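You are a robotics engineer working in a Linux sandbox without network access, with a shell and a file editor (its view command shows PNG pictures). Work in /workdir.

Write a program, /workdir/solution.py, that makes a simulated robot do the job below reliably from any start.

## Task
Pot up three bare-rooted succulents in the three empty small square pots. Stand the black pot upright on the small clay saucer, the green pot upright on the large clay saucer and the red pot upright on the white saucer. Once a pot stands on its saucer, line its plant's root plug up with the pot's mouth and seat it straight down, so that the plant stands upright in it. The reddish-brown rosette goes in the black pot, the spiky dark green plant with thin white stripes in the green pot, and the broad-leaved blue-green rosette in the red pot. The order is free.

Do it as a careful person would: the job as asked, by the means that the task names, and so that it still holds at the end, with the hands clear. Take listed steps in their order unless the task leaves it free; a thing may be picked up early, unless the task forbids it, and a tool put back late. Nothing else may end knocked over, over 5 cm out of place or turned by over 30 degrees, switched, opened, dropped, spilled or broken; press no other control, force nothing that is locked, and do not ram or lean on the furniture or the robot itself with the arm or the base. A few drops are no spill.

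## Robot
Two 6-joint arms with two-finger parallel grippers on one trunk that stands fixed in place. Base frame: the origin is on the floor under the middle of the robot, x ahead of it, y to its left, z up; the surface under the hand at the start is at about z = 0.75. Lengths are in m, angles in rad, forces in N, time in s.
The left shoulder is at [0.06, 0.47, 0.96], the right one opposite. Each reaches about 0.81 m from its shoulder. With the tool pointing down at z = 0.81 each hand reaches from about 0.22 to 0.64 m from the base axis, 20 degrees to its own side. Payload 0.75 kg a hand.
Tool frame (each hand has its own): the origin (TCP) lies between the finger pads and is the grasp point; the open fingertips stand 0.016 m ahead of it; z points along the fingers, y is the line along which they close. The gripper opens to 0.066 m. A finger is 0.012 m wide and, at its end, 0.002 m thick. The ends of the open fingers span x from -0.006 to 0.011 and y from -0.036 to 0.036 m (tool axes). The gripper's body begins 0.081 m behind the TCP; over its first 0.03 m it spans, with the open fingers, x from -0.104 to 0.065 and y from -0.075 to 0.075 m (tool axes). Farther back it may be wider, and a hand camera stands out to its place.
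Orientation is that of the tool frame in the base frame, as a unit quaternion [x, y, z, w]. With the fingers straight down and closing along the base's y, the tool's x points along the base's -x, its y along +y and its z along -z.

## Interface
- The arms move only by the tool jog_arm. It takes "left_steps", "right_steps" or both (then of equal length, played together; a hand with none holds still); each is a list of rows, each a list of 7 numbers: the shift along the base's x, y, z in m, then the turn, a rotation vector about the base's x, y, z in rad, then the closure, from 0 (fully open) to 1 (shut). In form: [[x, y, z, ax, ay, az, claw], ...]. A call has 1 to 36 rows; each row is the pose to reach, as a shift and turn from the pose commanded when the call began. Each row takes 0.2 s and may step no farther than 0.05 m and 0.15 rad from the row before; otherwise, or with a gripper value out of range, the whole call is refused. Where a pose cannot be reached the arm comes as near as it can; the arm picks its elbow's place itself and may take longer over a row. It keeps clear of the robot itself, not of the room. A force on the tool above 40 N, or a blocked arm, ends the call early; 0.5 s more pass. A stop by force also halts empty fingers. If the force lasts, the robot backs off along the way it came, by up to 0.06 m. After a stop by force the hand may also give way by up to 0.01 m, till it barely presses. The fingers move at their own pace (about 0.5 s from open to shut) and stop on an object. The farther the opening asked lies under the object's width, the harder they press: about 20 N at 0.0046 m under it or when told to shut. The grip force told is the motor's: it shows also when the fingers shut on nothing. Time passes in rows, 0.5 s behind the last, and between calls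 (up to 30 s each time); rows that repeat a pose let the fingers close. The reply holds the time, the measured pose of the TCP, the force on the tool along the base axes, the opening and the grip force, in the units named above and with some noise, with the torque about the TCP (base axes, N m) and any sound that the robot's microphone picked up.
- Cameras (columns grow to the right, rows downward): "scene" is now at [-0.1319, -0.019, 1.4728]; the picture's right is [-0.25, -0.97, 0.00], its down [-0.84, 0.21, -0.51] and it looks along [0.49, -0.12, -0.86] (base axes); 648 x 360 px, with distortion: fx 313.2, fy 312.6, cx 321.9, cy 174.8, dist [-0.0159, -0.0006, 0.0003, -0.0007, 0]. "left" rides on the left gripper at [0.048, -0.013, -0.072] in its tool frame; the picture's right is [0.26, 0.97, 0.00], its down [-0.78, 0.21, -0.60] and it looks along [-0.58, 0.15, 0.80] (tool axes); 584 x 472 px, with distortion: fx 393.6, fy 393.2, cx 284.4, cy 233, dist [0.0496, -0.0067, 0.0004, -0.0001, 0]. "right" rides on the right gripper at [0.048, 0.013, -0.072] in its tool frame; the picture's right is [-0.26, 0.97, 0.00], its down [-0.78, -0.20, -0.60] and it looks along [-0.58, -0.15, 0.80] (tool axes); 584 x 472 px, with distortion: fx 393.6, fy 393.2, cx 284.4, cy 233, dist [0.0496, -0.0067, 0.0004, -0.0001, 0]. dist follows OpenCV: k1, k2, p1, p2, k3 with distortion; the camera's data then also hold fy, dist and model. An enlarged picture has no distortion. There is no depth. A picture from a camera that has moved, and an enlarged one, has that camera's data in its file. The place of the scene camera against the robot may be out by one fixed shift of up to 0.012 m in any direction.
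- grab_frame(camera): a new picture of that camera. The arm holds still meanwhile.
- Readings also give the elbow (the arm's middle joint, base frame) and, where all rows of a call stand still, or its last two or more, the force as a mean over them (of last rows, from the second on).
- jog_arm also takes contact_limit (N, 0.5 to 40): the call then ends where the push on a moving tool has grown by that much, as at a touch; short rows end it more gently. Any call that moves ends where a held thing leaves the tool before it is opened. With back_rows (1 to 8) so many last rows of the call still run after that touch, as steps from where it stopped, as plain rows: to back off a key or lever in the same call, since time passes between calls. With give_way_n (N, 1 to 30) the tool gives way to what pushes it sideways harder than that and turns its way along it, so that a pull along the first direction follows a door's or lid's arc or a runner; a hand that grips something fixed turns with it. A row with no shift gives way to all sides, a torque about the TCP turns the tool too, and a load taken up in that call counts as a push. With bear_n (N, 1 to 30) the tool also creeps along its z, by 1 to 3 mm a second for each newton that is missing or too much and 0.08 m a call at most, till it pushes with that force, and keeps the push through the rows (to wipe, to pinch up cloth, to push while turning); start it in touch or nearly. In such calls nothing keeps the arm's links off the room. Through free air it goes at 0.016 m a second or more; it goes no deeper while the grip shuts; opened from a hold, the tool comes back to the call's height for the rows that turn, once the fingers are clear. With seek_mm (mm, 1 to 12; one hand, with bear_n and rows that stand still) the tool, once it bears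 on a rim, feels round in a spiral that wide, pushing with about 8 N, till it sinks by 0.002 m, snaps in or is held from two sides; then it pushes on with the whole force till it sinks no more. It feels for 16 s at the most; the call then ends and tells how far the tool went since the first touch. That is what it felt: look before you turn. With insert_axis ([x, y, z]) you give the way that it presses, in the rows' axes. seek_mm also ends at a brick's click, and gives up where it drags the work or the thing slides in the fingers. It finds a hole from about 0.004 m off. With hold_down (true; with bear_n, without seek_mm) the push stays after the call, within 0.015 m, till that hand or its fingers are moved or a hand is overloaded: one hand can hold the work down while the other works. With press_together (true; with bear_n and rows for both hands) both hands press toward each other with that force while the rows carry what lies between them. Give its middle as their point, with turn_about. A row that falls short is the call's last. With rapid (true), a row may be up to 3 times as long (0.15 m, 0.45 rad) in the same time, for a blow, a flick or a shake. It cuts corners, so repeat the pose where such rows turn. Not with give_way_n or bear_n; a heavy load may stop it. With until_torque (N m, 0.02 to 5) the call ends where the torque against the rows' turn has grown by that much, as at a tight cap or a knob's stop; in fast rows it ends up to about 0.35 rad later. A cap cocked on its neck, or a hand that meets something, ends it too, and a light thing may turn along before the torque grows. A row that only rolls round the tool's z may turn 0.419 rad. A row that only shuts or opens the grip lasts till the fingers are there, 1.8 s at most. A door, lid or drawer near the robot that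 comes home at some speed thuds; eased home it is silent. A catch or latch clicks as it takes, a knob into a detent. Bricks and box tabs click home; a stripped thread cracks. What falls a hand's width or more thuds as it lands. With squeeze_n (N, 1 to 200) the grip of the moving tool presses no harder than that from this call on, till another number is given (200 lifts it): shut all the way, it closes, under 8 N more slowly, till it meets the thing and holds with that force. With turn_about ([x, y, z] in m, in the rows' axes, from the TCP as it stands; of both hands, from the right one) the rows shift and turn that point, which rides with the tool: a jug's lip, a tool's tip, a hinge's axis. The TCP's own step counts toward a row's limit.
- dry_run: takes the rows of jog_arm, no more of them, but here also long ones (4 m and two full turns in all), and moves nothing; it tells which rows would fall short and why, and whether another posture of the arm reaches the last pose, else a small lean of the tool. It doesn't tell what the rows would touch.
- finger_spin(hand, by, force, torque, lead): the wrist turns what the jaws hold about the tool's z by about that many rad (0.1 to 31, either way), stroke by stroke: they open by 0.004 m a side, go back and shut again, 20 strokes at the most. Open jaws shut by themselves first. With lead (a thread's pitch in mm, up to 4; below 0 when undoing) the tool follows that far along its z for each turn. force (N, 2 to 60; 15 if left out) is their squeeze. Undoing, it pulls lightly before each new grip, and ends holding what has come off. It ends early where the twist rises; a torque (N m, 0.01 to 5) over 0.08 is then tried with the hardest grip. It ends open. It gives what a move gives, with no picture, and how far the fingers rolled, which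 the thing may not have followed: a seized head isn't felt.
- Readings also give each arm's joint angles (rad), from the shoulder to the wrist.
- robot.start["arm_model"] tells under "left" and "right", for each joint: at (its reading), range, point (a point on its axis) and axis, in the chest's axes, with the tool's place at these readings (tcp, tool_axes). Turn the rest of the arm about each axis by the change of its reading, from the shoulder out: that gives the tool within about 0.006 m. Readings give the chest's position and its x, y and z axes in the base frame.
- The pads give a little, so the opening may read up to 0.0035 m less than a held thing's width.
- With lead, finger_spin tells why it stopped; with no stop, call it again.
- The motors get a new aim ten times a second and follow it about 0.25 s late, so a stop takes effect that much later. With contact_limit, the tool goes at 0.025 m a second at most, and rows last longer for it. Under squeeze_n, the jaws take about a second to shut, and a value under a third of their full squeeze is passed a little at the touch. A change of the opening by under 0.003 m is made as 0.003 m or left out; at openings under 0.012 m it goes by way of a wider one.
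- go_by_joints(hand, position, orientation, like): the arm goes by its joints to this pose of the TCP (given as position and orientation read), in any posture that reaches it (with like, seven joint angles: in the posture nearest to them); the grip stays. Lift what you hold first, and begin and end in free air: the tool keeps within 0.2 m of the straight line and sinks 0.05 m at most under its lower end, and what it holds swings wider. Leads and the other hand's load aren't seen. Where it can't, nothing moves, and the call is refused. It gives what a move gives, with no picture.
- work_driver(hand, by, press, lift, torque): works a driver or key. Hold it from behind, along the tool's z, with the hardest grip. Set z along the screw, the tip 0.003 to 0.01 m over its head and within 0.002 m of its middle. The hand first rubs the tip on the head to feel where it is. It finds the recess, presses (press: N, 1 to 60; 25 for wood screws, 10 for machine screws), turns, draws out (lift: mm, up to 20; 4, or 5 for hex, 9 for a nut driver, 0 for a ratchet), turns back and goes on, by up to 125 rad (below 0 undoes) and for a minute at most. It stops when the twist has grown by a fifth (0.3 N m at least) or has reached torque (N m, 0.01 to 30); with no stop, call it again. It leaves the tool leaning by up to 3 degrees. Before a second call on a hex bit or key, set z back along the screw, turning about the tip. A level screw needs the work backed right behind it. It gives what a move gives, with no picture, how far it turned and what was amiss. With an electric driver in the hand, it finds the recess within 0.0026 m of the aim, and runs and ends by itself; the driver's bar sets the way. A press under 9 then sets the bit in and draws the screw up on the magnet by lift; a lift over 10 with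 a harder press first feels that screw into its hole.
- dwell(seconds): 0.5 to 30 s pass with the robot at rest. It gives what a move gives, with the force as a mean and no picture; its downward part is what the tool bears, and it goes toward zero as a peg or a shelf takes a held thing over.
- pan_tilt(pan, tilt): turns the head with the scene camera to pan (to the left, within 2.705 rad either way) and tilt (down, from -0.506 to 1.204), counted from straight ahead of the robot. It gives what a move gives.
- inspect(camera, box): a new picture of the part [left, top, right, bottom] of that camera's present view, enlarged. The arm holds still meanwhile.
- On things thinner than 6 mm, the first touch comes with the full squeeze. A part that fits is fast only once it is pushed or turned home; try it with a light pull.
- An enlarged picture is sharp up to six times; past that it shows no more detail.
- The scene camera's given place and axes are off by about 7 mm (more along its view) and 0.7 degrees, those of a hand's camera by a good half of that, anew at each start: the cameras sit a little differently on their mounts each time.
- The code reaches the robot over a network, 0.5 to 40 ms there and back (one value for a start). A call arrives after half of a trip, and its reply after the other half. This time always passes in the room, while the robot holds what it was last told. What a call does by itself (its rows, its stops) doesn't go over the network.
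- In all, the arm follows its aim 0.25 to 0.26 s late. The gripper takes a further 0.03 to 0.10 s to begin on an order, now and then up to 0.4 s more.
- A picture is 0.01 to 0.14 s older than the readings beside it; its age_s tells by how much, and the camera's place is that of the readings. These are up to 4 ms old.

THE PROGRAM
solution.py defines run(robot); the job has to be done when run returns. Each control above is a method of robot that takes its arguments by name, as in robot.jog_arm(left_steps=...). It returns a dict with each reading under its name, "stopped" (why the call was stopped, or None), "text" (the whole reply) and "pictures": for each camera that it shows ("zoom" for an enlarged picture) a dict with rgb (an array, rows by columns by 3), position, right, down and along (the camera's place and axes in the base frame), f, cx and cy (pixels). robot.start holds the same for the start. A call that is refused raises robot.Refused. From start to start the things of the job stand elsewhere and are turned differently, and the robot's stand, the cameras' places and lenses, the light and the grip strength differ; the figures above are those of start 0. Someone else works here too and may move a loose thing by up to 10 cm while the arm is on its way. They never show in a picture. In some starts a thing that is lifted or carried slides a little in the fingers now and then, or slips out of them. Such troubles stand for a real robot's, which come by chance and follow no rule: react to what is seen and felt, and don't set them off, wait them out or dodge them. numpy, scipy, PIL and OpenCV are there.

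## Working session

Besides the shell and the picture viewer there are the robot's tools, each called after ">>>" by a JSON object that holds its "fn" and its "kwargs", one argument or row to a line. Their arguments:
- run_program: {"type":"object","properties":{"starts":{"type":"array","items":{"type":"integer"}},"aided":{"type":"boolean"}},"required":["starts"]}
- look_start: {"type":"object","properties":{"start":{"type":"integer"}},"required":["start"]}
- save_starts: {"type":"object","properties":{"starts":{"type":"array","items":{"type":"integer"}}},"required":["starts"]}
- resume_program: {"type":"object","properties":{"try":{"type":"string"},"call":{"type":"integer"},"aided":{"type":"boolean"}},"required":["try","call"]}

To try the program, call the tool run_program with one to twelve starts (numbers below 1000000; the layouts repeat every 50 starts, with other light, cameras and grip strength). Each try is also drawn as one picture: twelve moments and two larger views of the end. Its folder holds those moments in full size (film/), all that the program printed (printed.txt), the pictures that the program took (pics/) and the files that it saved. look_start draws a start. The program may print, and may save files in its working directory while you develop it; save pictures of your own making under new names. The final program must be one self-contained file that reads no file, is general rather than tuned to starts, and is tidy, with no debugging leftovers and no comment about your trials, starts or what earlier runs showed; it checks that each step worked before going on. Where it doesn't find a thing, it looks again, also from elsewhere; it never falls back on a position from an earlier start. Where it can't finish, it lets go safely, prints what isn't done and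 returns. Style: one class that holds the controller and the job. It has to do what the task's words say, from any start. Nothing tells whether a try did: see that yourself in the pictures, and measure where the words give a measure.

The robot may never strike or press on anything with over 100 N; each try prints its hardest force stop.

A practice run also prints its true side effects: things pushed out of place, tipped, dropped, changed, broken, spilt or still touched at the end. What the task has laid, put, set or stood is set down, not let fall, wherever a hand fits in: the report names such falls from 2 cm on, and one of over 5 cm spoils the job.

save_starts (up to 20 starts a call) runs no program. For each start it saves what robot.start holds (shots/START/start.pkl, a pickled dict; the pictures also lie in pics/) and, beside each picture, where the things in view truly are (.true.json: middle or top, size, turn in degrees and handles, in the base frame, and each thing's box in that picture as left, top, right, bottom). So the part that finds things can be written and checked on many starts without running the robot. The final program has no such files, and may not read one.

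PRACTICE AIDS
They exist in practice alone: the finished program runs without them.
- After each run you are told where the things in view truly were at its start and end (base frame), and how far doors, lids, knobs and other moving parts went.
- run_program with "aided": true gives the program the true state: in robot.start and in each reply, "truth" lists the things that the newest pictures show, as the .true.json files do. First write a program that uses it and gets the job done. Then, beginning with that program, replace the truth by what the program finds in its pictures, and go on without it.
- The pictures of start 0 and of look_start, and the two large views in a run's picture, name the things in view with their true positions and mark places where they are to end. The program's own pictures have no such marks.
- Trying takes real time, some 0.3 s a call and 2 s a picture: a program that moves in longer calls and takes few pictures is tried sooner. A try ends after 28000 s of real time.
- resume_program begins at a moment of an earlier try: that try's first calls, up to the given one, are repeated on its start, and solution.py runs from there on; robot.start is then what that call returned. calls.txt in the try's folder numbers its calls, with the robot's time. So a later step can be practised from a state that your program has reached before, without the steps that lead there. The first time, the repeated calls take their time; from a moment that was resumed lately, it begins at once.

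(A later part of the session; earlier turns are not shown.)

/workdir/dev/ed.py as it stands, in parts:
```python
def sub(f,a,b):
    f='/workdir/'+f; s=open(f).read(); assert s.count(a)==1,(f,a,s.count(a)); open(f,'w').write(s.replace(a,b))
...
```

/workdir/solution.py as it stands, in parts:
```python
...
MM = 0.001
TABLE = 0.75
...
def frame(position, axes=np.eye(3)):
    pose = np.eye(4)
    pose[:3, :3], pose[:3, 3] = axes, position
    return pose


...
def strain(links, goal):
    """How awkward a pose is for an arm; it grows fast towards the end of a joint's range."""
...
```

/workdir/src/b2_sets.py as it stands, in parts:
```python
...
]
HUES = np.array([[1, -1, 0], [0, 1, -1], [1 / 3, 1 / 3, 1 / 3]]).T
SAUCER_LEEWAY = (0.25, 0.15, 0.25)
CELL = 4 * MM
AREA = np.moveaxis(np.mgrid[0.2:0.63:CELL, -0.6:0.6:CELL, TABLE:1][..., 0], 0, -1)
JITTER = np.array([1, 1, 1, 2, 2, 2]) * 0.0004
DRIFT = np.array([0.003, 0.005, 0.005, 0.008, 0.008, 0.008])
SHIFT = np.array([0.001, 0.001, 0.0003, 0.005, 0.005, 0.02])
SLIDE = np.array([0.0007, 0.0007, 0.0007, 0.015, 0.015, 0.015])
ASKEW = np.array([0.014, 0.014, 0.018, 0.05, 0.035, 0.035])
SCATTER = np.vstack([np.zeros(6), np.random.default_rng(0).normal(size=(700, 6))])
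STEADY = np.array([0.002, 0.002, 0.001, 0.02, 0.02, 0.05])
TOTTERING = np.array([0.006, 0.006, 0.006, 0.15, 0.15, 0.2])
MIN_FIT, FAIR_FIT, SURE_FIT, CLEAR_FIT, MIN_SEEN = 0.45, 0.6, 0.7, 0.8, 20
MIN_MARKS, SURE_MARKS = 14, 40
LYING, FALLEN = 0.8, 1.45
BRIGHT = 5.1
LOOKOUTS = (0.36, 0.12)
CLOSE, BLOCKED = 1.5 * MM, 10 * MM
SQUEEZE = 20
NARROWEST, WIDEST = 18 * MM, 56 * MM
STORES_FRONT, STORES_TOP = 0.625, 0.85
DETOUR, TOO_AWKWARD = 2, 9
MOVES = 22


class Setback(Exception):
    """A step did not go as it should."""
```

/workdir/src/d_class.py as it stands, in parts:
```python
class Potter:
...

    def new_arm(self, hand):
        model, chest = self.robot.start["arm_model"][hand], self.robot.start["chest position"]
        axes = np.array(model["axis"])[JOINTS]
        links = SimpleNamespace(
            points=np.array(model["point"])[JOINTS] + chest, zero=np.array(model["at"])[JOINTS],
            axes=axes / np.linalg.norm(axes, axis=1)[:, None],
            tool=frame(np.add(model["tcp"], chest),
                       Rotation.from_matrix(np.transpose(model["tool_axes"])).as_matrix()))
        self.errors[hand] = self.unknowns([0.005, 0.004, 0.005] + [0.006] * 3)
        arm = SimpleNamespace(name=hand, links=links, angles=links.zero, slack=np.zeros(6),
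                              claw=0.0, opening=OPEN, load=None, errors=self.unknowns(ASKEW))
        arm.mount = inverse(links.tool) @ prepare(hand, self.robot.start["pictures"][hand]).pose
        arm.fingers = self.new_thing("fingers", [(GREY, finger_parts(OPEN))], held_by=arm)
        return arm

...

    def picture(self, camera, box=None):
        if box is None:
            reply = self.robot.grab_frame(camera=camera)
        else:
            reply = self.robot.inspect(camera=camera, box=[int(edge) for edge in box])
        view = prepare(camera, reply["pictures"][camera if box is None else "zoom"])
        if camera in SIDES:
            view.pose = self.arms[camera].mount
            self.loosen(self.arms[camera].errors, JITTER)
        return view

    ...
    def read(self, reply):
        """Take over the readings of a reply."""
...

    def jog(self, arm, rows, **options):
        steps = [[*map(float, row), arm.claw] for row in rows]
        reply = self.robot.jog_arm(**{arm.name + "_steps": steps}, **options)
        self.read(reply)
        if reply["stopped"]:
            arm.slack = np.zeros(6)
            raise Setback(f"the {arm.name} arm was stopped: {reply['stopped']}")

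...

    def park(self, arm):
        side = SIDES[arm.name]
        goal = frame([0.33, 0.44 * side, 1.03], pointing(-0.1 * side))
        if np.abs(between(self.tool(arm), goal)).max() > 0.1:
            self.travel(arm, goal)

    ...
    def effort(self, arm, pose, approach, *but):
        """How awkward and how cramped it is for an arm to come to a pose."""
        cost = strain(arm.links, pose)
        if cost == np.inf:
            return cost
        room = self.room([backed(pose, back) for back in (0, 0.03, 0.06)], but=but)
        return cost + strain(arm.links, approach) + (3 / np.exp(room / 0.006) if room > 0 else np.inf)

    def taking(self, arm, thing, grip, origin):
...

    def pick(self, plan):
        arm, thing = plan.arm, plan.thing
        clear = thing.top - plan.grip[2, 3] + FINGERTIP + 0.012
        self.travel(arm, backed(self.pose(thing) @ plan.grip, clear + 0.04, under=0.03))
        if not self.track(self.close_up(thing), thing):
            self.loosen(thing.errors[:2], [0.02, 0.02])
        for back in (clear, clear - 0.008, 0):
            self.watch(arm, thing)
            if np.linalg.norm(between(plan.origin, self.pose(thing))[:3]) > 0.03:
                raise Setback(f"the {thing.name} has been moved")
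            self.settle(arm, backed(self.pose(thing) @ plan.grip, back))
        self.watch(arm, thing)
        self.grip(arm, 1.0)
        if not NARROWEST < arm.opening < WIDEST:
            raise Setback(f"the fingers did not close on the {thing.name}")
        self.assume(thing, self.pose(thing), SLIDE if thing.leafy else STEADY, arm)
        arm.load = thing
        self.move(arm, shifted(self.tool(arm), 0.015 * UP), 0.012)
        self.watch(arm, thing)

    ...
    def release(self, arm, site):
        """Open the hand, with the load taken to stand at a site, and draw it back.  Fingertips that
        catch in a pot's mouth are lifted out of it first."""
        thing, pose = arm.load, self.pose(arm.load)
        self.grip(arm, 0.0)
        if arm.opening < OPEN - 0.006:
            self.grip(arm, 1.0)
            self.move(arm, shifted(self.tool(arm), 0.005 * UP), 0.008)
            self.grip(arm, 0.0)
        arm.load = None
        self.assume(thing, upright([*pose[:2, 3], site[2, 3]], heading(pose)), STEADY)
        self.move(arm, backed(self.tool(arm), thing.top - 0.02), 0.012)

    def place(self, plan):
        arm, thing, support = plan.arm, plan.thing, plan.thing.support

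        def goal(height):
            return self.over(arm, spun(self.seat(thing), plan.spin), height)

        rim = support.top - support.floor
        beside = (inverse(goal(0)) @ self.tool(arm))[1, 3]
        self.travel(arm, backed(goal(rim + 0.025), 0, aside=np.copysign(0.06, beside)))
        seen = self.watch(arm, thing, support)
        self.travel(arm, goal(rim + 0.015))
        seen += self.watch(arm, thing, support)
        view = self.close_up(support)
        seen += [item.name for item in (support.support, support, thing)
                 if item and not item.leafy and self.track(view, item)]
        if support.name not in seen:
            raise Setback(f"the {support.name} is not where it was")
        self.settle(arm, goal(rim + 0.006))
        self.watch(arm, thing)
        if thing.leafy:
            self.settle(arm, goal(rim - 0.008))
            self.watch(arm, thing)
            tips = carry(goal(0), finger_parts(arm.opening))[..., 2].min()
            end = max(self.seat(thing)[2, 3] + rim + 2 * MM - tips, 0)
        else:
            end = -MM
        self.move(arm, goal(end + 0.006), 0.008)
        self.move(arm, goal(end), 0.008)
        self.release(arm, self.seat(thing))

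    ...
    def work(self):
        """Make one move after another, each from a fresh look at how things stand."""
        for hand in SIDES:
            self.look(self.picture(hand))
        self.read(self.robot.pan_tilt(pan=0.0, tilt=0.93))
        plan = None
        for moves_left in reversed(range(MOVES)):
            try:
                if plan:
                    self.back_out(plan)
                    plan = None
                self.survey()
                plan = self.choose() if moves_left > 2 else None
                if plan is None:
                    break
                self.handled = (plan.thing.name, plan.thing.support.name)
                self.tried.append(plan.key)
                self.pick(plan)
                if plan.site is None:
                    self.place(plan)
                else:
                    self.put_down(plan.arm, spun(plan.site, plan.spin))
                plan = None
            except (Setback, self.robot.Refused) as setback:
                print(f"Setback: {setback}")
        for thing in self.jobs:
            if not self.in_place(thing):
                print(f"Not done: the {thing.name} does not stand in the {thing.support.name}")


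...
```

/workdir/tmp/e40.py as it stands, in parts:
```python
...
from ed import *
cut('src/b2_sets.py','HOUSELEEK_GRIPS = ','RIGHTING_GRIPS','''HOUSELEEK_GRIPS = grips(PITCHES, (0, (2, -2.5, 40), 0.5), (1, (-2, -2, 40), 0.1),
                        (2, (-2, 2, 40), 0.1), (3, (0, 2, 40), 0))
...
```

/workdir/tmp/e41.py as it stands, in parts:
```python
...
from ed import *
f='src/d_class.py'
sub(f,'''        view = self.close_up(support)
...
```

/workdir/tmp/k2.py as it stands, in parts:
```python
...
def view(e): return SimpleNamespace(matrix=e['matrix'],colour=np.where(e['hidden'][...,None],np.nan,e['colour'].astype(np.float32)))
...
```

```bash
cd /workdir; python3 - <<'E'
import sys,re; sys.path.insert(0,'dev')
from ed import *
D='src/d_class.py'; B='src/b2_sets.py'
sub(D,"""        return cost + strain(arm.links, approach) + (3 / np.exp(room / 0.006) if room > 0 else np.inf)
""","""        cramp = 3 * np.exp(-room / 0.006) if room > 0 else np.inf
        return cost + strain(arm.links, approach) + cramp
""")
sub(D,"""                print(f"Not done: the {thing.name} does not stand in the {thing.support.name}")
""","""                print(f"Not done: the {thing.name} is not seen to stand upright",
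                      f"{'in' if thing.leafy else 'on'} the {thing.support.name}")
""")
sub(D,'''        """Open the hand, with the load taken to stand at a site, and draw it back.  Fingertips that
        catch in a pot's mouth are lifted out of it first."""''','''        """Open the hand, with the load taken to stand at a site, and draw it back.  If a pot's
        mouth keeps the fingers from opening, they take hold again and are lifted clear of it."""''')
sub(D,'''    def pick(self, plan):
''','''    def pick(self, plan):
        """Come up to a thing in steps, each after a new look; grip it, lift it, and see it held."""
''')
sub(D,'''    def place(self, plan):
''','''    def place(self, plan):
        """Carry the load to its support, first beside it for a clear view, then line it up over
        the middle and lower it straight down.  The fingertips stay above a pot's rim."""
''')
sub(D,'''    def park(self, arm):
''','''    def park(self, arm):
        """Take an arm to its side, clear of the things and of the scene camera's view."""
''')
sub(D,'''    def jog(self, arm, rows, **options):
''','''    def jog(self, arm, rows, **options):
        """Send rows of twists to one arm; a stop is a setback."""
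''')
sub(D,'''    def picture(self, camera, box=None):
''','''    def picture(self, camera, box=None):
        """A new view, or an enlarged part of one.  A hand camera's pose is in its tool's frame."""
''')
sub(D,'''    def new_arm(self, hand):
''','''    def new_arm(self, hand):
        """An arm's links and state, with unknown errors of its joints and its camera's mount."""
''')
s=open(B).read()
a=s.index('HUES = '); b=s.index('class Setback')
s=s[:a]+'''HUES = np.array([[1, -1, 0], [0, 1, -1], [1 / 3, 1 / 3, 1 / 3]]).T
SAUCER_LEEWAY = (0.25, 0.15, 0.25)  # how far a saucer's hue may be off


# ---------------------------------------------------------------------------- settings

# Standard deviations of the errors of the six joints' readings.
ASKEW = np.array([0.014, 0.014, 0.018, 0.05, 0.035, 0.035])  # at the start
DRIFT = np.array([0.003, 0.005, 0.005, 0.008, 0.008, 0.008])  # added by a move of one radian
JITTER = np.array([1, 1, 1, 2, 2, 2]) * 0.0004  # added for each picture
# Standard deviations of a thing's pose, as twists.
SHIFT = np.array([0.001, 0.001, 0.0003, 0.005, 0.005, 0.02])  # added for each look at it standing
SLIDE = np.array([0.0007, 0.0007, 0.0007, 0.015, 0.015, 0.015])  # and for each look at it held
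STEADY = np.array([0.002, 0.002, 0.001, 0.02, 0.02, 0.05])  # just gripped or set down
TOTTERING = np.array([0.006, 0.006, 0.006, 0.15, 0.15, 0.2])  # if it may have come to rest askew
SCATTER = np.vstack([np.zeros(6), np.random.default_rng(0).normal(size=(700, 6))])

MIN_FIT, FAIR_FIT, SURE_FIT, CLEAR_FIT = 0.45, 0.6, 0.7, 0.8  # shares of an outline on an edge
MIN_SEEN = 20  # outline points in sight
MIN_MARKS, SURE_MARKS = 14, 40  # landmarks that agree on a pose
BRIGHT = 5.1  # the log brightness of white paper or china
LYING, FALLEN = 0.8, 1.45  # the lean from which a thing counts as lying, and that at which it lies

CELL = 4 * MM
AREA = np.moveaxis(np.mgrid[0.2:0.63:CELL, -0.6:0.6:CELL, TABLE:1][..., 0], 0, -1)  # searched
STORES_FRONT, STORES_TOP = 0.625, 0.85  # the hands keep off the supplies at the table's back
LOOKOUTS = (0.36, 0.12)  # how far to its side a hand goes to look for things

CLOSE, BLOCKED = 1.5 * MM, 10 * MM  # misses of a slow move
SQUEEZE = 20  # N
NARROWEST, WIDEST = 18 * MM, 56 * MM  # openings of a hand that holds something
DETOUR, TOO_AWKWARD = 2, 9  # the cost of standing a thing elsewhere first, and the highest cost
MOVES = 22  # attempts in all


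'''+s[b:]
open(B,'w').write(s)
E
python3 dev/mk.py final; awk 'length>100 {print FILENAME": "FNR": "length}' solution.py; python3 -m pyflakes solution.py 2>&1 | head; wc solution.py; head -c 1500 src/b1_leaves.py; python3 dev/mk.py dev/x4.py
```

```text
python3.13: No module named pyflakes
 1249  7951 64555 solution.py
def leaves(profile, table):
    """A convex part for each leaf.  A leaf has a base, a tip, half its width and thickness, its
    roll in degrees and its sag; the profile gives its girth at three places along it."""
    parts, angle = [], np.arange(6)[:, None] * np.pi / 3
    for leaf in np.array(table.split(), float).reshape(-1, 10):
        base, tip, (width, thickness, roll, sag) = leaf[:3], leaf[3:6], leaf[6:]
        along = (tip - base) / np.linalg.norm(tip - base)
        across = turn(along * np.radians(roll)) @ np.cross(UP, along) / np.hypot(*along[:2])
        face = np.cross(along, across)
        ring = np.cos(angle) * across * width + np.sin(angle) * face * thickness
        parts.append(np.vstack([base, tip] + [
            base + (tip - base) * at - face * sag * 4 * at * (1 - at) + ring * girth
            for at, girth in profile]))
    return np.array(parts) * MM


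HOUSELEEK = leaves([(0.25, 0.75), (0.55, 1), (0.8, 0.8)], """
     -2.8  -0.5  62.0  29.0 -10.9  64.2   5.9   3.4   -4   3.4
      1.0  -5.1  59.8   9.3 -27.6  67.7   6.0   3.7   -6   0.5
     -0.5  -1.9  60.8  13.7  24.9  68.0   5.9   3.7    2   2.9
      3.0   0.4  59.9  26.1   4.4  68.9   5.2   3.3    8   1.4
      0.5  -0.6  61.7  -7.1 -30.6  69.0   6.2   3.5   -7   3.0
     -0.7  -2.3  61.6 -11.6  26.8  70.2   6.3   3.1    7   3.4
     -0.4  -0.9  61.0 -24.9 -10.9  71.0   6.3   3.5    0   1.9
      3.9  -4.3  61.6  20.8 -17.1  72.9   5.9   3.7    1   0.9
     -0.3   6.0  60.5  -1.2  23.8  73.1 
```

>>> {"fn": "run_program", "kwargs": {
  "starts": [206,207,208,209,210,211,212,213,218,219,220,252],
  "aided": true
}}

```text
start 206: the program ran to its end; ended at 389 s after 229 calls; force stops 0; side effects: none; picture: runs/046_start206/film.png
truly, at the start (base frame, m): red houseleek nursery pot middle [0.322, 0.17, 0.779], turned -58.0 degrees; pot saucer top [0.457, 0.111, 0.758], turned 116.0 degrees; zebra haworthia nursery pot middle [0.308, -0.106, 0.779], turned 11.0 degrees; clay saucer top [0.46, -0.05, 0.758], turned -90.0 degrees; blue echeveria nursery pot middle [0.299, -0.283, 0.779], turned -171.0 degrees; saucer top [0.51, -0.255, 0.754], turned -112.0 degrees; red houseleek middle [0.418, 0.266, 0.793], turned -57.0 degrees; pot spare top [0.322, 0.17, 0.753], turned -58.0 degrees; zebra haworthia middle [0.317, -0.007, 0.803], turned -139.0 degrees; blue echeveria middle [0.318, -0.195, 0.797], turned 120.0 degrees; white saucer middle [0.51, -0.255, 0.761], turned -112.0 degrees; plant saucer middle [0.457, 0.111, 0.76], turned 116.0 degrees; clay saucer middle [0.46, -0.05, 0.764], turned -90.0 degrees; green echeveria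 middle [0.705, -0.231, 0.801], turned -89.0 degrees; green echeveria nursery pot middle [0.709, -0.229, 0.779], turned -89.0 degrees
truly, at the end (base frame, m): red houseleek nursery pot middle [0.457, 0.113, 0.787], turned -41.0 degrees; pot saucer top [0.457, 0.111, 0.758], turned 116.0 degrees; zebra haworthia nursery pot middle [0.457, -0.052, 0.787], turned 46.0 degrees; clay saucer top [0.46, -0.05, 0.758], turned -90.0 degrees; blue echeveria nursery pot middle [0.508, -0.255, 0.783], turned 113.0 degrees; saucer top [0.51, -0.255, 0.754], turned -112.0 degrees; red houseleek middle [0.454, 0.113, 0.804], turned -131.0 degrees; pot spare top [0.457, 0.113, 0.761], turned -41.0 degrees; zebra haworthia middle [0.456, -0.049, 0.814], turned 136.0 degrees; pot spare top [0.457, -0.052, 0.761], turned 46.0 degrees; blue echeveria middle [0.512, -0.251, 0.804], turned 113.0 degrees; pot red top [0.509, -0.255, 0.757], turned 113.0 degrees; white saucer middle [0.51, -0.255, 0.761], turned -112.0 degrees; watering jug middle [0.635, 0.535, 0.822], turned 110.0 degrees; metal scoop middle [0.595, 0.25, 0.771], turned 82.0 degrees
Setback: the green pot is not where it should be

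start 207: the program ran to its end; ended at 424 s after 253 calls; force stops 0; side effects: none; picture: runs/046_start207/film.png
truly, at the start (base frame, m): red houseleek nursery pot middle [0.368, 0.178, 0.779], turned -170.0 degrees; pot saucer top [0.475, 0.14, 0.758], turned -93.0 degrees; zebra haworthia nursery pot middle [0.308, -0.111, 0.779], turned -80.0 degrees; clay saucer top [0.498, -0.029, 0.758], turned 3.0 degrees; blue echeveria nursery pot middle [0.319, -0.363, 0.779], turned 152.0 degrees; saucer top [0.493, -0.366, 0.754], turned -96.0 degrees; red houseleek middle [0.346, 0.41, 0.793], turned 169.0 degrees; pot spare top [0.368, 0.178, 0.753], turned -170.0 degrees; zebra haworthia middle [0.342, 0.002, 0.803], turned 179.0 degrees; pot spare top [0.308, -0.111, 0.753], turned -80.0 degrees; blue echeveria middle [0.299, -0.213, 0.797], turned -100.0 degrees; pot red top [0.319, -0.363, 0.753], turned 152.0 degrees; plant saucer middle [0.475, 0.14, 0.76], turned -93.0 degrees; clay saucer middle [0.498, -0.029, 0.764], turned 3.0 degrees; metal scoop middle [0.595, 0.25, 0.771], turned 82.0 degrees; potting mix tub middle [0.675, 0.035, 0.785], turned -90.0 degrees
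truly, at the end (base frame, m): red houseleek nursery pot middle [0.474, 0.141, 0.787], turned 142.0 degrees; pot saucer top [0.475, 0.14, 0.758], turned -93.0 degrees; zebra haworthia nursery pot middle [0.496, -0.031, 0.787], turned -136.0 degrees; clay saucer top [0.498, -0.029, 0.758], turned 3.0 degrees; blue echeveria nursery pot middle [0.491, -0.366, 0.783], turned 104.0 degrees; saucer top [0.493, -0.366, 0.754], turned -96.0 degrees; red houseleek middle [0.472, 0.141, 0.804], turned -128.0 degrees; pot spare top [0.474, 0.141, 0.761], turned 142.0 degrees; zebra haworthia middle [0.495, -0.032, 0.814], turned -136.0 degrees; pot spare top [0.496, -0.031, 0.761], turned -136.0 degrees; blue echeveria middle [0.488, -0.369, 0.804], turned -76.0 degrees; pot red top [0.491, -0.366, 0.757], turned 104.0 degrees; white saucer middle [0.493, -0.366, 0.761], turned -96.0 degrees; watering jug middle [0.635, 0.535, 0.822], turned 110.0 degrees; metal scoop middle [0.595, 0.25, 0.771], turned 82.0 degrees; plant saucer middle [0.475, 0.14, 0.76], turned -93.0 degrees

start 208: the program ran to its end; ended at 425 s after 244 calls; force stops 0; side effects: none; picture: runs/046_start208/film.png
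truly, at the start (base frame, m): red houseleek nursery pot middle [0.353, 0.151, 0.779], turned -101.0 degrees; pot saucer top [0.49, 0.248, 0.758], turned -87.0 degrees; zebra haworthia nursery pot middle [0.375, -0.089, 0.779], turned 133.0 degrees; clay saucer top [0.538, -0.012, 0.758], turned -16.0 degrees; blue echeveria nursery pot middle [0.379, -0.39, 0.779], turned -82.0 degrees; saucer top [0.561, -0.305, 0.754], turned -118.0 degrees; red houseleek middle [0.354, 0.306, 0.793], turned -145.0 degrees; pot spare top [0.353, 0.151, 0.753], turned -101.0 degrees; zebra haworthia middle [0.375, 0.05, 0.803], turned 30.0 degrees; pot spare top [0.375, -0.089, 0.753], turned 133.0 degrees; blue echeveria middle [0.353, -0.211, 0.797], turned -43.0 degrees; pot red top [0.379, -0.39, 0.753], turned -82.0 degrees; plant saucer middle [0.49, 0.248, 0.76], turned -87.0 degrees; clay saucer middle [0.538, -0.012, 0.764], turned -16.0 degrees; metal scoop middle [0.645, 0.25, 0.771], turned 82.0 degrees; white saucer middle [0.561, -0.305, 0.761], turned -118.0 degrees
truly, at the end (base frame, m): red houseleek nursery pot middle [0.492, 0.249, 0.787], turned -27.0 degrees; pot saucer top [0.49, 0.248, 0.758], turned -87.0 degrees; zebra haworthia nursery pot middle [0.534, -0.014, 0.787], turned 47.0 degrees; blue echeveria nursery pot middle [0.558, -0.305, 0.783], turned 15.0 degrees; saucer top [0.561, -0.305, 0.754], turned -118.0 degrees; red houseleek middle [0.492, 0.251, 0.804], turned 153.0 degrees; pot spare top [0.492, 0.249, 0.761], turned -27.0 degrees; zebra haworthia middle [0.535, -0.016, 0.814], turned -42.0 degrees; pot spare top [0.534, -0.014, 0.761], turned 47.0 degrees; blue echeveria middle [0.561, -0.301, 0.804], turned 105.0 degrees; pot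 red top [0.558, -0.305, 0.757], turned 15.0 degrees; plant saucer middle [0.49, 0.248, 0.76], turned -87.0 degrees; white saucer middle [0.561, -0.305, 0.761], turned -118.0 degrees; watering jug middle [0.685, 0.535, 0.822], turned 110.0 degrees

start 209: the program ran to its end; ended at 410 s after 239 calls; force stops 0; side effects: none; picture: runs/046_start209/film.png
truly, at the start (base frame, m): red houseleek nursery pot middle [0.342, 0.169, 0.779], turned -69.0 degrees; pot saucer top [0.451, 0.248, 0.758], turned 172.0 degrees; zebra haworthia nursery pot middle [0.323, -0.097, 0.779], turned 167.0 degrees; clay saucer top [0.486, -0.033, 0.758], turned -159.0 degrees; blue echeveria nursery pot middle [0.306, -0.37, 0.779], turned -58.0 degrees; saucer top [0.509, -0.337, 0.754], turned -150.0 degrees; red houseleek middle [0.313, 0.297, 0.793], turned -102.0 degrees; pot spare top [0.342, 0.169, 0.753], turned -69.0 degrees; zebra haworthia middle [0.31, -0.012, 0.803], turned -104.0 degrees; pot spare top [0.323, -0.097, 0.753], turned 167.0 degrees; blue echeveria middle [0.311, -0.226, 0.797], turned 74.0 degrees; pot red top [0.306, -0.37, 0.753], turned -58.0 degrees; white saucer middle [0.509, -0.337, 0.761], turned -150.0 degrees; plant saucer middle [0.451, 0.248, 0.76], turned 172.0 degrees; clay saucer middle [0.486, -0.033, 0.764], turned -159.0 degrees; green echeveria middle [0.705, -0.231, 0.801], turned -89.0 degrees
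truly, at the end (base frame, m): red houseleek nursery pot middle [0.451, 0.249, 0.787], turned -30.0 degrees; pot saucer top [0.451, 0.248, 0.758], turned 172.0 degrees; zebra haworthia nursery pot middle [0.483, -0.033, 0.787], turned 134.0 degrees; blue echeveria nursery pot middle [0.51, -0.343, 0.783], turned 9.0 degrees; saucer top [0.509, -0.337, 0.754], turned -150.0 degrees; red houseleek middle [0.451, 0.247, 0.804], turned -30.0 degrees; pot spare top [0.451, 0.249, 0.761], turned -30.0 degrees; zebra haworthia middle [0.481, -0.031, 0.814], turned 134.0 degrees; pot spare top [0.483, -0.033, 0.761], turned 134.0 degrees; blue echeveria middle [0.515, -0.34, 0.804], turned 99.0 degrees; pot red top [0.51, -0.343, 0.757], turned 9.0 degrees; white saucer middle [0.509, -0.337, 0.761], turned -150.0 degrees; plant saucer middle [0.451, 0.248, 0.76], turned 172.0 degrees; watering jug middle [0.635, 0.535, 0.822], turned 110.0 degrees; metal scoop middle [0.595, 0.25, 0.771], turned 82.0 degrees
Setback: the red pot is not where it should be

start 210: the program ran to its end; ended at 365 s after 221 calls; force stops 0; side effects: none; picture: runs/046_start210/film.png
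truly, at the start (base frame, m): red houseleek nursery pot middle [0.245, 0.165, 0.779], turned 96.0 degrees; pot saucer top [0.412, 0.201, 0.758], turned 121.0 degrees; zebra haworthia nursery pot middle [0.269, -0.111, 0.779], turned -50.0 degrees; clay saucer top [0.439, -0.043, 0.758], turned -92.0 degrees; blue echeveria nursery pot middle [0.373, -0.397, 0.779], turned 12.0 degrees; saucer top [0.41, -0.25, 0.754], turned -90.0 degrees; red houseleek middle [0.261, 0.293, 0.793], turned 152.0 degrees; zebra haworthia middle [0.25, 0.029, 0.803], turned -69.0 degrees; blue echeveria middle [0.26, -0.275, 0.797], turned 163.0 degrees; pot red top [0.373, -0.397, 0.753], turned 12.0 degrees; white saucer middle [0.41, -0.25, 0.761], turned -90.0 degrees; plant saucer middle [0.412, 0.201, 0.76], turned 121.0 degrees; clay saucer middle [0.439, -0.043, 0.764], turned -92.0 degrees; green echeveria middle [0.655, -0.231, 0.801], turned -89.0 degrees; metal scoop middle [0.545, 0.25, 0.771], turned 82.0 degrees; green echeveria nursery pot middle [0.659, -0.229, 0.779], turned -89.0 degrees
truly, at the end (base frame, m): red houseleek nursery pot middle [0.412, 0.202, 0.787], turned 145.0 degrees; pot saucer top [0.412, 0.201, 0.758], turned 121.0 degrees; zebra haworthia nursery pot middle [0.436, -0.043, 0.787], turned -133.0 degrees; blue echeveria nursery pot middle [0.41, -0.25, 0.783], turned 30.0 degrees; saucer top [0.41, -0.25, 0.754], turned -90.0 degrees; red houseleek middle [0.412, 0.203, 0.804], turned 145.0 degrees; pot spare top [0.412, 0.202, 0.761], turned 145.0 degrees; zebra haworthia middle [0.434, -0.044, 0.814], turned -133.0 degrees; pot spare top [0.436, -0.043, 0.761], turned -133.0 degrees; blue echeveria middle [0.414, -0.246, 0.804],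 turned 120.0 degrees; pot red top [0.41, -0.25, 0.757], turned 30.0 degrees; white saucer middle [0.41, -0.25, 0.761], turned -90.0 degrees; watering jug middle [0.585, 0.535, 0.822], turned 110.0 degrees; plant saucer middle [0.412, 0.201, 0.76], turned 121.0 degrees; metal scoop middle [0.545, 0.25, 0.771], turned 82.0 degrees; plant mister trigger middle [0.715, 0.311, 0.93], turned to -0.0 degrees (shut 0.0, open 20.0)
truly, parts that move: plant mister trigger turns from 0 (shut) to 20 (open) degrees: -0 at the start, -0 to -0 on the way, -0 at the end

start 211: the program ran to its end; ended at 392 s after 240 calls; force stops 0; side effects: none; picture: runs/046_start211/film.png
truly, at the start (base frame, m): red houseleek nursery pot middle [0.296, 0.077, 0.779], turned 46.0 degrees; pot saucer top [0.435, 0.138, 0.758], turned -96.0 degrees; zebra haworthia nursery pot middle [0.296, -0.154, 0.779], turned -179.0 degrees; clay saucer top [0.473, -0.061, 0.758], turned 154.0 degrees; blue echeveria nursery pot middle [0.318, -0.464, 0.779], turned 16.0 degrees; saucer top [0.503, -0.314, 0.754], turned -34.0 degrees; red houseleek middle [0.361, 0.289, 0.793], turned -36.0 degrees; zebra haworthia middle [0.309, -0.016, 0.803], turned 73.0 degrees; pot spare top [0.296, -0.154, 0.753], turned -179.0 degrees; blue echeveria middle [0.307, -0.247, 0.797], turned -10.0 degrees; pot red top [0.318, -0.464, 0.753], turned 16.0 degrees; plant saucer middle [0.435, 0.138, 0.76], turned -96.0 degrees; clay saucer middle [0.473, -0.061, 0.764], turned 154.0 degrees; white saucer middle [0.503, -0.314, 0.761], turned -34.0 degrees; metal scoop middle [0.595, 0.2, 0.771], turned 82.0 degrees; potting mix tub middle [0.675, -0.015, 0.785], turned -90.0 degrees
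truly, at the end (base frame, m): red houseleek nursery pot middle [0.438, 0.136, 0.787], turned 52.0 degrees; pot saucer top [0.435, 0.138, 0.758], turned -96.0 degrees; zebra haworthia nursery pot middle [0.471, -0.065, 0.787], turned 138.0 degrees; clay saucer top [0.473, -0.061, 0.758], turned 154.0 degrees; blue echeveria nursery pot middle [0.502, -0.316, 0.783], turned -72.0 degrees; saucer top [0.503, -0.314, 0.754], turned -34.0 degrees; red houseleek middle [0.438, 0.134, 0.804], turned -39.0 degrees; zebra haworthia middle [0.473, -0.063, 0.814], turned 49.0 degrees; pot spare top [0.471, -0.065, 0.761], turned 138.0 degrees; blue echeveria middle [0.505, -0.312, 0.804], turned 108.0 degrees; pot red top [0.502, -0.316, 0.757], turned -72.0 degrees; white saucer middle [0.503, -0.314, 0.761], turned -34.0 degrees; watering jug middle [0.635, 0.485, 0.822], turned 110.0 degrees; plant saucer middle [0.435, 0.138, 0.76], turned -96.0 degrees; metal scoop middle [0.595, 0.2, 0.771], turned 82.0 degrees
truly, parts that move: plant mister trigger turns from 0 (shut) to 20 (open) degrees: -0 at the start, -0 to -0 on the way, -0 at the end
Setback: the green pot is not where it should be

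start 212: the program ran to its end; ended at 491 s after 285 calls; force stops 0; side effects: none; picture: runs/046_start212/film.png
truly, at the start (base frame, m): red houseleek nursery pot middle [0.383, 0.156, 0.779], turned 179.0 degrees; pot saucer top [0.489, 0.199, 0.758], turned 176.0 degrees; zebra haworthia nursery pot middle [0.374, -0.018, 0.779], turned 115.0 degrees; clay saucer top [0.551, 0.04, 0.758], turned 173.0 degrees; blue echeveria nursery pot middle [0.359, -0.289, 0.779], turned -72.0 degrees; saucer top [0.532, -0.149, 0.754], turned 179.0 degrees; red houseleek middle [0.448, 0.418, 0.793], turned -174.0 degrees; pot spare top [0.383, 0.156, 0.753], turned 179.0 degrees; zebra haworthia middle [0.372, 0.081, 0.803], turned 4.0 degrees; pot spare top [0.374, -0.018, 0.753], turned 115.0 degrees; blue echeveria middle [0.36, -0.131, 0.797], turned 174.0 degrees; pot red top [0.359, -0.289, 0.753], turned -72.0 degrees; white saucer middle [0.532, -0.149, 0.761], turned 179.0 degrees; plant saucer middle [0.489, 0.199, 0.76], turned 176.0 degrees; clay saucer middle [0.551, 0.04, 0.764], turned 173.0 degrees
truly, at the end (base frame, m): red houseleek nursery pot middle [0.489, 0.2, 0.787], turned -122.0 degrees; pot saucer top [0.489, 0.199, 0.758], turned 176.0 degrees; zebra haworthia nursery pot middle [0.55, 0.04, 0.787], turned 51.0 degrees; clay saucer top [0.551, 0.04, 0.758], turned 174.0 degrees; blue echeveria nursery pot middle [0.532, -0.147, 0.783], turned -146.0 degrees; saucer top [0.532, -0.149, 0.754], turned 179.0 degrees; red houseleek middle [0.488, 0.201, 0.804], turned 148.0 degrees; pot spare top [0.489, 0.2, 0.761], turned -122.0 degrees; zebra haworthia middle [0.553, 0.042, 0.814], turned 51.0 degrees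; pot spare top [0.55, 0.04, 0.761], turned 51.0 degrees; blue echeveria middle [0.534, -0.144, 0.804], turned 124.0 degrees; pot red top [0.532, -0.147, 0.757], turned -146.0 degrees; plant saucer middle [0.489, 0.199, 0.76], turned 176.0 degrees; metal scoop middle [0.645, 0.3, 0.771], turned 82.0 degrees; watering jug middle [0.685, 0.585, 0.822], turned 110.0 degrees; white saucer middle [0.532, -0.149, 0.761], turned 179.0 degrees
truly, parts that move: plant mister trigger turns from 0 (shut) to 20 (open) degrees: -0 at the start, -0 to -0 on the way, -0 at the end

start 213: the program ran to its end; ended at 388 s after 239 calls; force stops 0; side effects: none; picture: runs/046_start213/film.png
truly, at the start (base frame, m): red houseleek nursery pot middle [0.341, 0.208, 0.779], turned 91.0 degrees; pot saucer top [0.455, 0.184, 0.758], turned 30.0 degrees; zebra haworthia nursery pot middle [0.322, 0.009, 0.779], turned -92.0 degrees; clay saucer top [0.477, 0.003, 0.758], turned -165.0 degrees; blue echeveria nursery pot middle [0.343, -0.232, 0.779], turned -6.0 degrees; saucer top [0.481, -0.218, 0.754], turned 94.0 degrees; red houseleek middle [0.448, 0.331, 0.793], turned 126.0 degrees; pot spare top [0.341, 0.208, 0.753], turned 91.0 degrees; zebra haworthia middle [0.311, 0.108, 0.803], turned -14.0 degrees; pot spare top [0.322, 0.009, 0.753], turned -92.0 degrees; blue echeveria middle [0.298, -0.103, 0.797], turned 73.0 degrees; pot red top [0.343, -0.232, 0.753], turned -6.0 degrees; plant saucer middle [0.455, 0.184, 0.76], turned 30.0 degrees; clay saucer middle [0.477, 0.003, 0.764], turned -165.0 degrees; metal scoop middle [0.595, 0.3, 0.771], turned 82.0 degrees; white saucer middle [0.481, -0.218, 0.761], turned 94.0 degrees
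truly, at the end (base frame, m): red houseleek nursery pot middle [0.454, 0.182, 0.787], turned 147.0 degrees; pot saucer top [0.455, 0.184, 0.758], turned 30.0 degrees; zebra haworthia nursery pot middle [0.476, 0.002, 0.787], turned -133.0 degrees; clay saucer top [0.477, 0.003, 0.758], turned -165.0 degrees; blue echeveria nursery pot middle [0.481, -0.218, 0.783], turned 30.0 degrees; saucer top [0.481, -0.218, 0.754], turned 94.0 degrees; red houseleek middle [0.454, 0.183, 0.804], turned 147.0 degrees; pot spare top [0.454, 0.182, 0.761], turned 147.0 degrees; zebra haworthia middle [0.478, 0.003, 0.814], turned 47.0 degrees; pot spare top [0.476, 0.002, 0.761], turned -133.0 degrees; blue echeveria middle [0.483, -0.213, 0.804], turned 118.0 degrees; pot red top [0.481, -0.218, 0.757], turned 30.0 degrees; white saucer middle [0.481, -0.218, 0.761], turned 94.0 degrees; plant saucer middle [0.455, 0.184, 0.76], turned 30.0 degrees; watering jug middle [0.635, 0.585, 0.822], turned 110.0 degrees; metal scoop middle [0.595, 0.3, 0.771], turned 82.0 degrees

start 218: the program ran to its end; ended at 360 s after 215 calls; force stops 0; side effects: none; picture: runs/046_start218/film.png
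truly, at the start (base frame, m): red houseleek nursery pot middle [0.284, 0.122, 0.779], turned 84.0 degrees; pot saucer top [0.4, 0.251, 0.758], turned 108.0 degrees; zebra haworthia nursery pot middle [0.276, -0.188, 0.779], turned -101.0 degrees; clay saucer top [0.437, -0.02, 0.758], turned -178.0 degrees; blue echeveria nursery pot middle [0.326, -0.419, 0.779], turned -3.0 degrees; saucer top [0.435, -0.22, 0.754], turned -178.0 degrees; red houseleek middle [0.254, 0.205, 0.793], turned 110.0 degrees; pot spare top [0.284, 0.122, 0.753], turned 84.0 degrees; zebra haworthia middle [0.304, -0.006, 0.803], turned -156.0 degrees; pot spare top [0.276, -0.188, 0.753], turned -101.0 degrees; blue echeveria middle [0.283, -0.31, 0.797], turned 113.0 degrees; pot red top [0.326, -0.419, 0.753], turned -3.0 degrees; white saucer middle [0.435, -0.22, 0.761], turned -178.0 degrees; clay saucer middle [0.437, -0.02, 0.764], turned -178.0 degrees; plant saucer middle [0.4, 0.251, 0.76], turned 108.0 degrees; green echeveria middle [0.655, -0.231, 0.801], turned -89.0 degrees
truly, at the end (base frame, m): red houseleek nursery pot middle [0.398, 0.253, 0.787], turned 149.0 degrees; pot saucer top [0.4, 0.251, 0.758], turned 108.0 degrees; zebra haworthia nursery pot middle [0.435, -0.018, 0.787], turned -43.0 degrees; blue echeveria nursery pot middle [0.434, -0.22, 0.783], turned -59.0 degrees; saucer top [0.435, -0.22, 0.754], turned -179.0 degrees; red houseleek middle [0.398, 0.254, 0.804], turned 148.0 degrees; pot spare top [0.398, 0.253, 0.761], turned 149.0 degrees; zebra haworthia middle [0.433, -0.015, 0.814], turned 137.0 degrees; pot spare top [0.435, -0.018, 0.761], turned -43.0 degrees; blue echeveria middle [0.437, -0.216, 0.804], turned 120.0 degrees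; pot red top [0.434, -0.22, 0.757], turned -59.0 degrees; plant saucer middle [0.4, 0.251, 0.76], turned 108.0 degrees; watering jug middle [0.585, 0.535, 0.822], turned 110.0 degrees; white saucer middle [0.435, -0.22, 0.761], turned -179.0 degrees; metal scoop middle [0.545, 0.25, 0.771], turned 82.0 degrees; plant mister trigger middle [0.715, 0.311, 0.93], turned to -0.0 degrees (shut 0.0, open 20.0)
truly, parts that move: plant mister trigger turns from 0 (shut) to 20 (open) degrees: -0 at the start, -0 to -0 on the way, -0 at the end

start 219: the program ran to its end; ended at 408 s after 243 calls; force stops 0; side effects: none; picture: runs/046_start219/film.png
truly, at the start (base frame, m): red houseleek nursery pot middle [0.406, 0.182, 0.779], turned 178.0 degrees; pot saucer top [0.521, 0.194, 0.758], turned -87.0 degrees; zebra haworthia nursery pot middle [0.387, -0.058, 0.779], turned 6.0 degrees; clay saucer top [0.532, 0.017, 0.758], turned -21.0 degrees; blue echeveria nursery pot middle [0.466, -0.332, 0.779], turned -177.0 degrees; saucer top [0.51, -0.2, 0.754], turned -90.0 degrees; red houseleek middle [0.425, 0.337, 0.793], turned -10.0 degrees; pot spare top [0.406, 0.182, 0.753], turned 178.0 degrees; zebra haworthia middle [0.35, 0.055, 0.803], turned 103.0 degrees; pot spare top [0.387, -0.058, 0.753], turned 6.0 degrees; blue echeveria middle [0.359, -0.287, 0.797], turned -170.0 degrees; pot red top [0.466, -0.332, 0.753], turned -177.0 degrees; white saucer middle [0.51, -0.2, 0.761], turned -90.0 degrees; plant saucer middle [0.521, 0.194, 0.76], turned -87.0 degrees; clay saucer middle [0.532, 0.017, 0.764], turned -21.0 degrees
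truly, at the end (base frame, m): red houseleek nursery pot middle [0.519, 0.196, 0.787], turned -117.0 degrees; pot saucer top [0.521, 0.194, 0.758], turned -87.0 degrees; zebra haworthia nursery pot middle [0.529, 0.018, 0.787], turned -42.0 degrees; blue echeveria nursery pot middle [0.507, -0.199, 0.783], turned 119.0 degrees; saucer top [0.51, -0.2, 0.754], turned -90.0 degrees; red houseleek middle [0.518, 0.196, 0.804], turned -117.0 degrees; pot spare top [0.519, 0.196, 0.761], turned -117.0 degrees; zebra haworthia middle [0.527, 0.019, 0.814], turned 140.0 degrees; pot spare top [0.529, 0.018, 0.761], turned -42.0 degrees; blue echeveria middle [0.509, -0.195, 0.804], turned 120.0 degrees; pot red top [0.507, -0.199, 0.757], turned 119.0 degrees; white saucer middle [0.51, -0.2, 0.761], turned -90.0 degrees; plant saucer middle [0.521, 0.194, 0.76], turned -87.0 degrees; metal scoop middle [0.645, 0.3, 0.771], turned 82.0 degrees; watering jug middle [0.685, 0.585, 0.822], turned 110.0 degrees

start 220: the program ran to its end; ended at 414 s after 239 calls; force stops 0; side effects: none; picture: runs/046_start220/film.png
truly, at the start (base frame, m): red houseleek nursery pot middle [0.357, 0.165, 0.779], turned -90.0 degrees; pot saucer top [0.514, 0.231, 0.758], turned 160.0 degrees; zebra haworthia nursery pot middle [0.353, -0.094, 0.779], turned -165.0 degrees; clay saucer top [0.524, 0.027, 0.758], turned 105.0 degrees; blue echeveria nursery pot middle [0.378, -0.383, 0.779], turned 143.0 degrees; saucer top [0.561, -0.19, 0.754], turned -81.0 degrees; red houseleek middle [0.489, 0.397, 0.793], turned -114.0 degrees; pot spare top [0.357, 0.165, 0.753], turned -90.0 degrees; zebra haworthia middle [0.371, 0.091, 0.803], turned -90.0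 degrees; pot spare top [0.353, -0.094, 0.753], turned -165.0 degrees; blue echeveria middle [0.369, -0.184, 0.797], turned 91.0 degrees; pot red top [0.378, -0.383, 0.753], turned 143.0 degrees; clay saucer middle [0.524, 0.027, 0.764], turned 105.0 degrees; plant saucer middle [0.514, 0.231, 0.76], turned 160.0 degrees; white saucer middle [0.561, -0.19, 0.761], turned -81.0 degrees
truly, at the end (base frame, m): red houseleek nursery pot middle [0.5, 0.238, 0.787], turned -26.0 degrees; pot saucer top [0.513, 0.232, 0.758], turned 160.0 degrees; zebra haworthia nursery pot middle [0.52, 0.029, 0.787], turned -132.0 degrees; clay saucer top [0.524, 0.027, 0.758], turned 105.0 degrees; blue echeveria nursery pot middle [0.551, -0.187, 0.783], turned -152.0 degrees; saucer top [0.561, -0.19, 0.754], turned -81.0 degrees; red houseleek middle [0.498, 0.239, 0.804], turned 154.0 degrees; pot spare top [0.5, 0.238, 0.761], turned -26.0 degrees; zebra haworthia middle [0.518, 0.027, 0.814], turned -130.0 degrees; pot spare top [0.52, 0.029, 0.761], turned -132.0 degrees; blue echeveria middle [0.554, -0.183, 0.804], turned 119.0 degrees; pot red top [0.551, -0.187, 0.757], turned -152.0 degrees; plant saucer middle [0.513, 0.232, 0.76], turned 160.0 degrees; metal scoop middle [0.645, 0.3, 0.771], turned 82.0 degrees; white saucer middle [0.561, -0.19, 0.761], turned -81.0 degrees; watering jug middle [0.685, 0.585, 0.822], turned 110.0 degrees
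truly, parts that move: plant mister trigger turns from 0 (shut) to 20 (open) degrees: -0 at the start, -0 to -0 on the way, -0 at the end
Setback: the black pot has been moved

start 252: the program ran to its end; ended at 400 s after 240 calls; force stops 0; side effects: none; picture: runs/046_start252/film.png
truly, at the start (base frame, m): red houseleek nursery pot middle [0.307, 0.126, 0.779], turned 152.0 degrees; pot saucer top [0.449, 0.098, 0.758], turned 60.0 degrees; zebra haworthia nursery pot middle [0.3, -0.112, 0.779], turned 56.0 degrees; clay saucer top [0.485, -0.087, 0.758], turned 29.0 degrees; blue echeveria nursery pot middle [0.333, -0.41, 0.779], turned 18.0 degrees; saucer top [0.519, -0.352, 0.754], turned -160.0 degrees; red houseleek middle [0.293, 0.235, 0.793], turned -174.0 degrees; zebra haworthia middle [0.308, -0.011, 0.803], turned -70.0 degrees; pot spare top [0.3, -0.112, 0.753], turned 56.0 degrees; blue echeveria middle [0.305, -0.272, 0.797], turned -84.0 degrees; pot red top [0.333, -0.41, 0.753], turned 18.0 degrees; plant saucer middle [0.449, 0.098, 0.76], turned 60.0 degrees; clay saucer middle [0.485, -0.087, 0.764], turned 29.0 degrees; white saucer middle [0.519, -0.352, 0.761], turned -160.0 degrees; potting mix tub middle [0.675, 0.035, 0.785], turned -90.0 degrees; metal scoop middle [0.595, 0.25, 0.771], turned 82.0 degrees
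truly, at the end (base frame, m): red houseleek nursery pot middle [0.447, 0.097, 0.787], turned -131.0 degrees; zebra haworthia nursery pot middle [0.482, -0.088, 0.787], turned 40.0 degrees; clay saucer top [0.485, -0.087, 0.758], turned 29.0 degrees; blue echeveria nursery pot middle [0.518, -0.349, 0.783], turned -75.0 degrees; saucer top [0.519, -0.352, 0.754], turned -160.0 degrees; red houseleek middle [0.448, 0.099, 0.804], turned 139.0 degrees; pot spare top [0.447, 0.097, 0.761], turned -131.0 degrees; zebra haworthia middle [0.479, -0.09, 0.814], turned -140.0 degrees; pot spare top [0.482, -0.088, 0.761], turned 40.0 degrees; blue echeveria middle [0.513, -0.352, 0.804], turned -75.0 degrees; pot red top [0.518, -0.349, 0.757], turned -75.0 degrees; white saucer middle [0.519, -0.352, 0.761], turned -160.0 degrees; watering jug middle [0.635, 0.535, 0.822], turned 110.0 degrees; metal scoop middle [0.595, 0.25, 0.771], turned 82.0 degrees
Setback: the red pot is not where it should be
```

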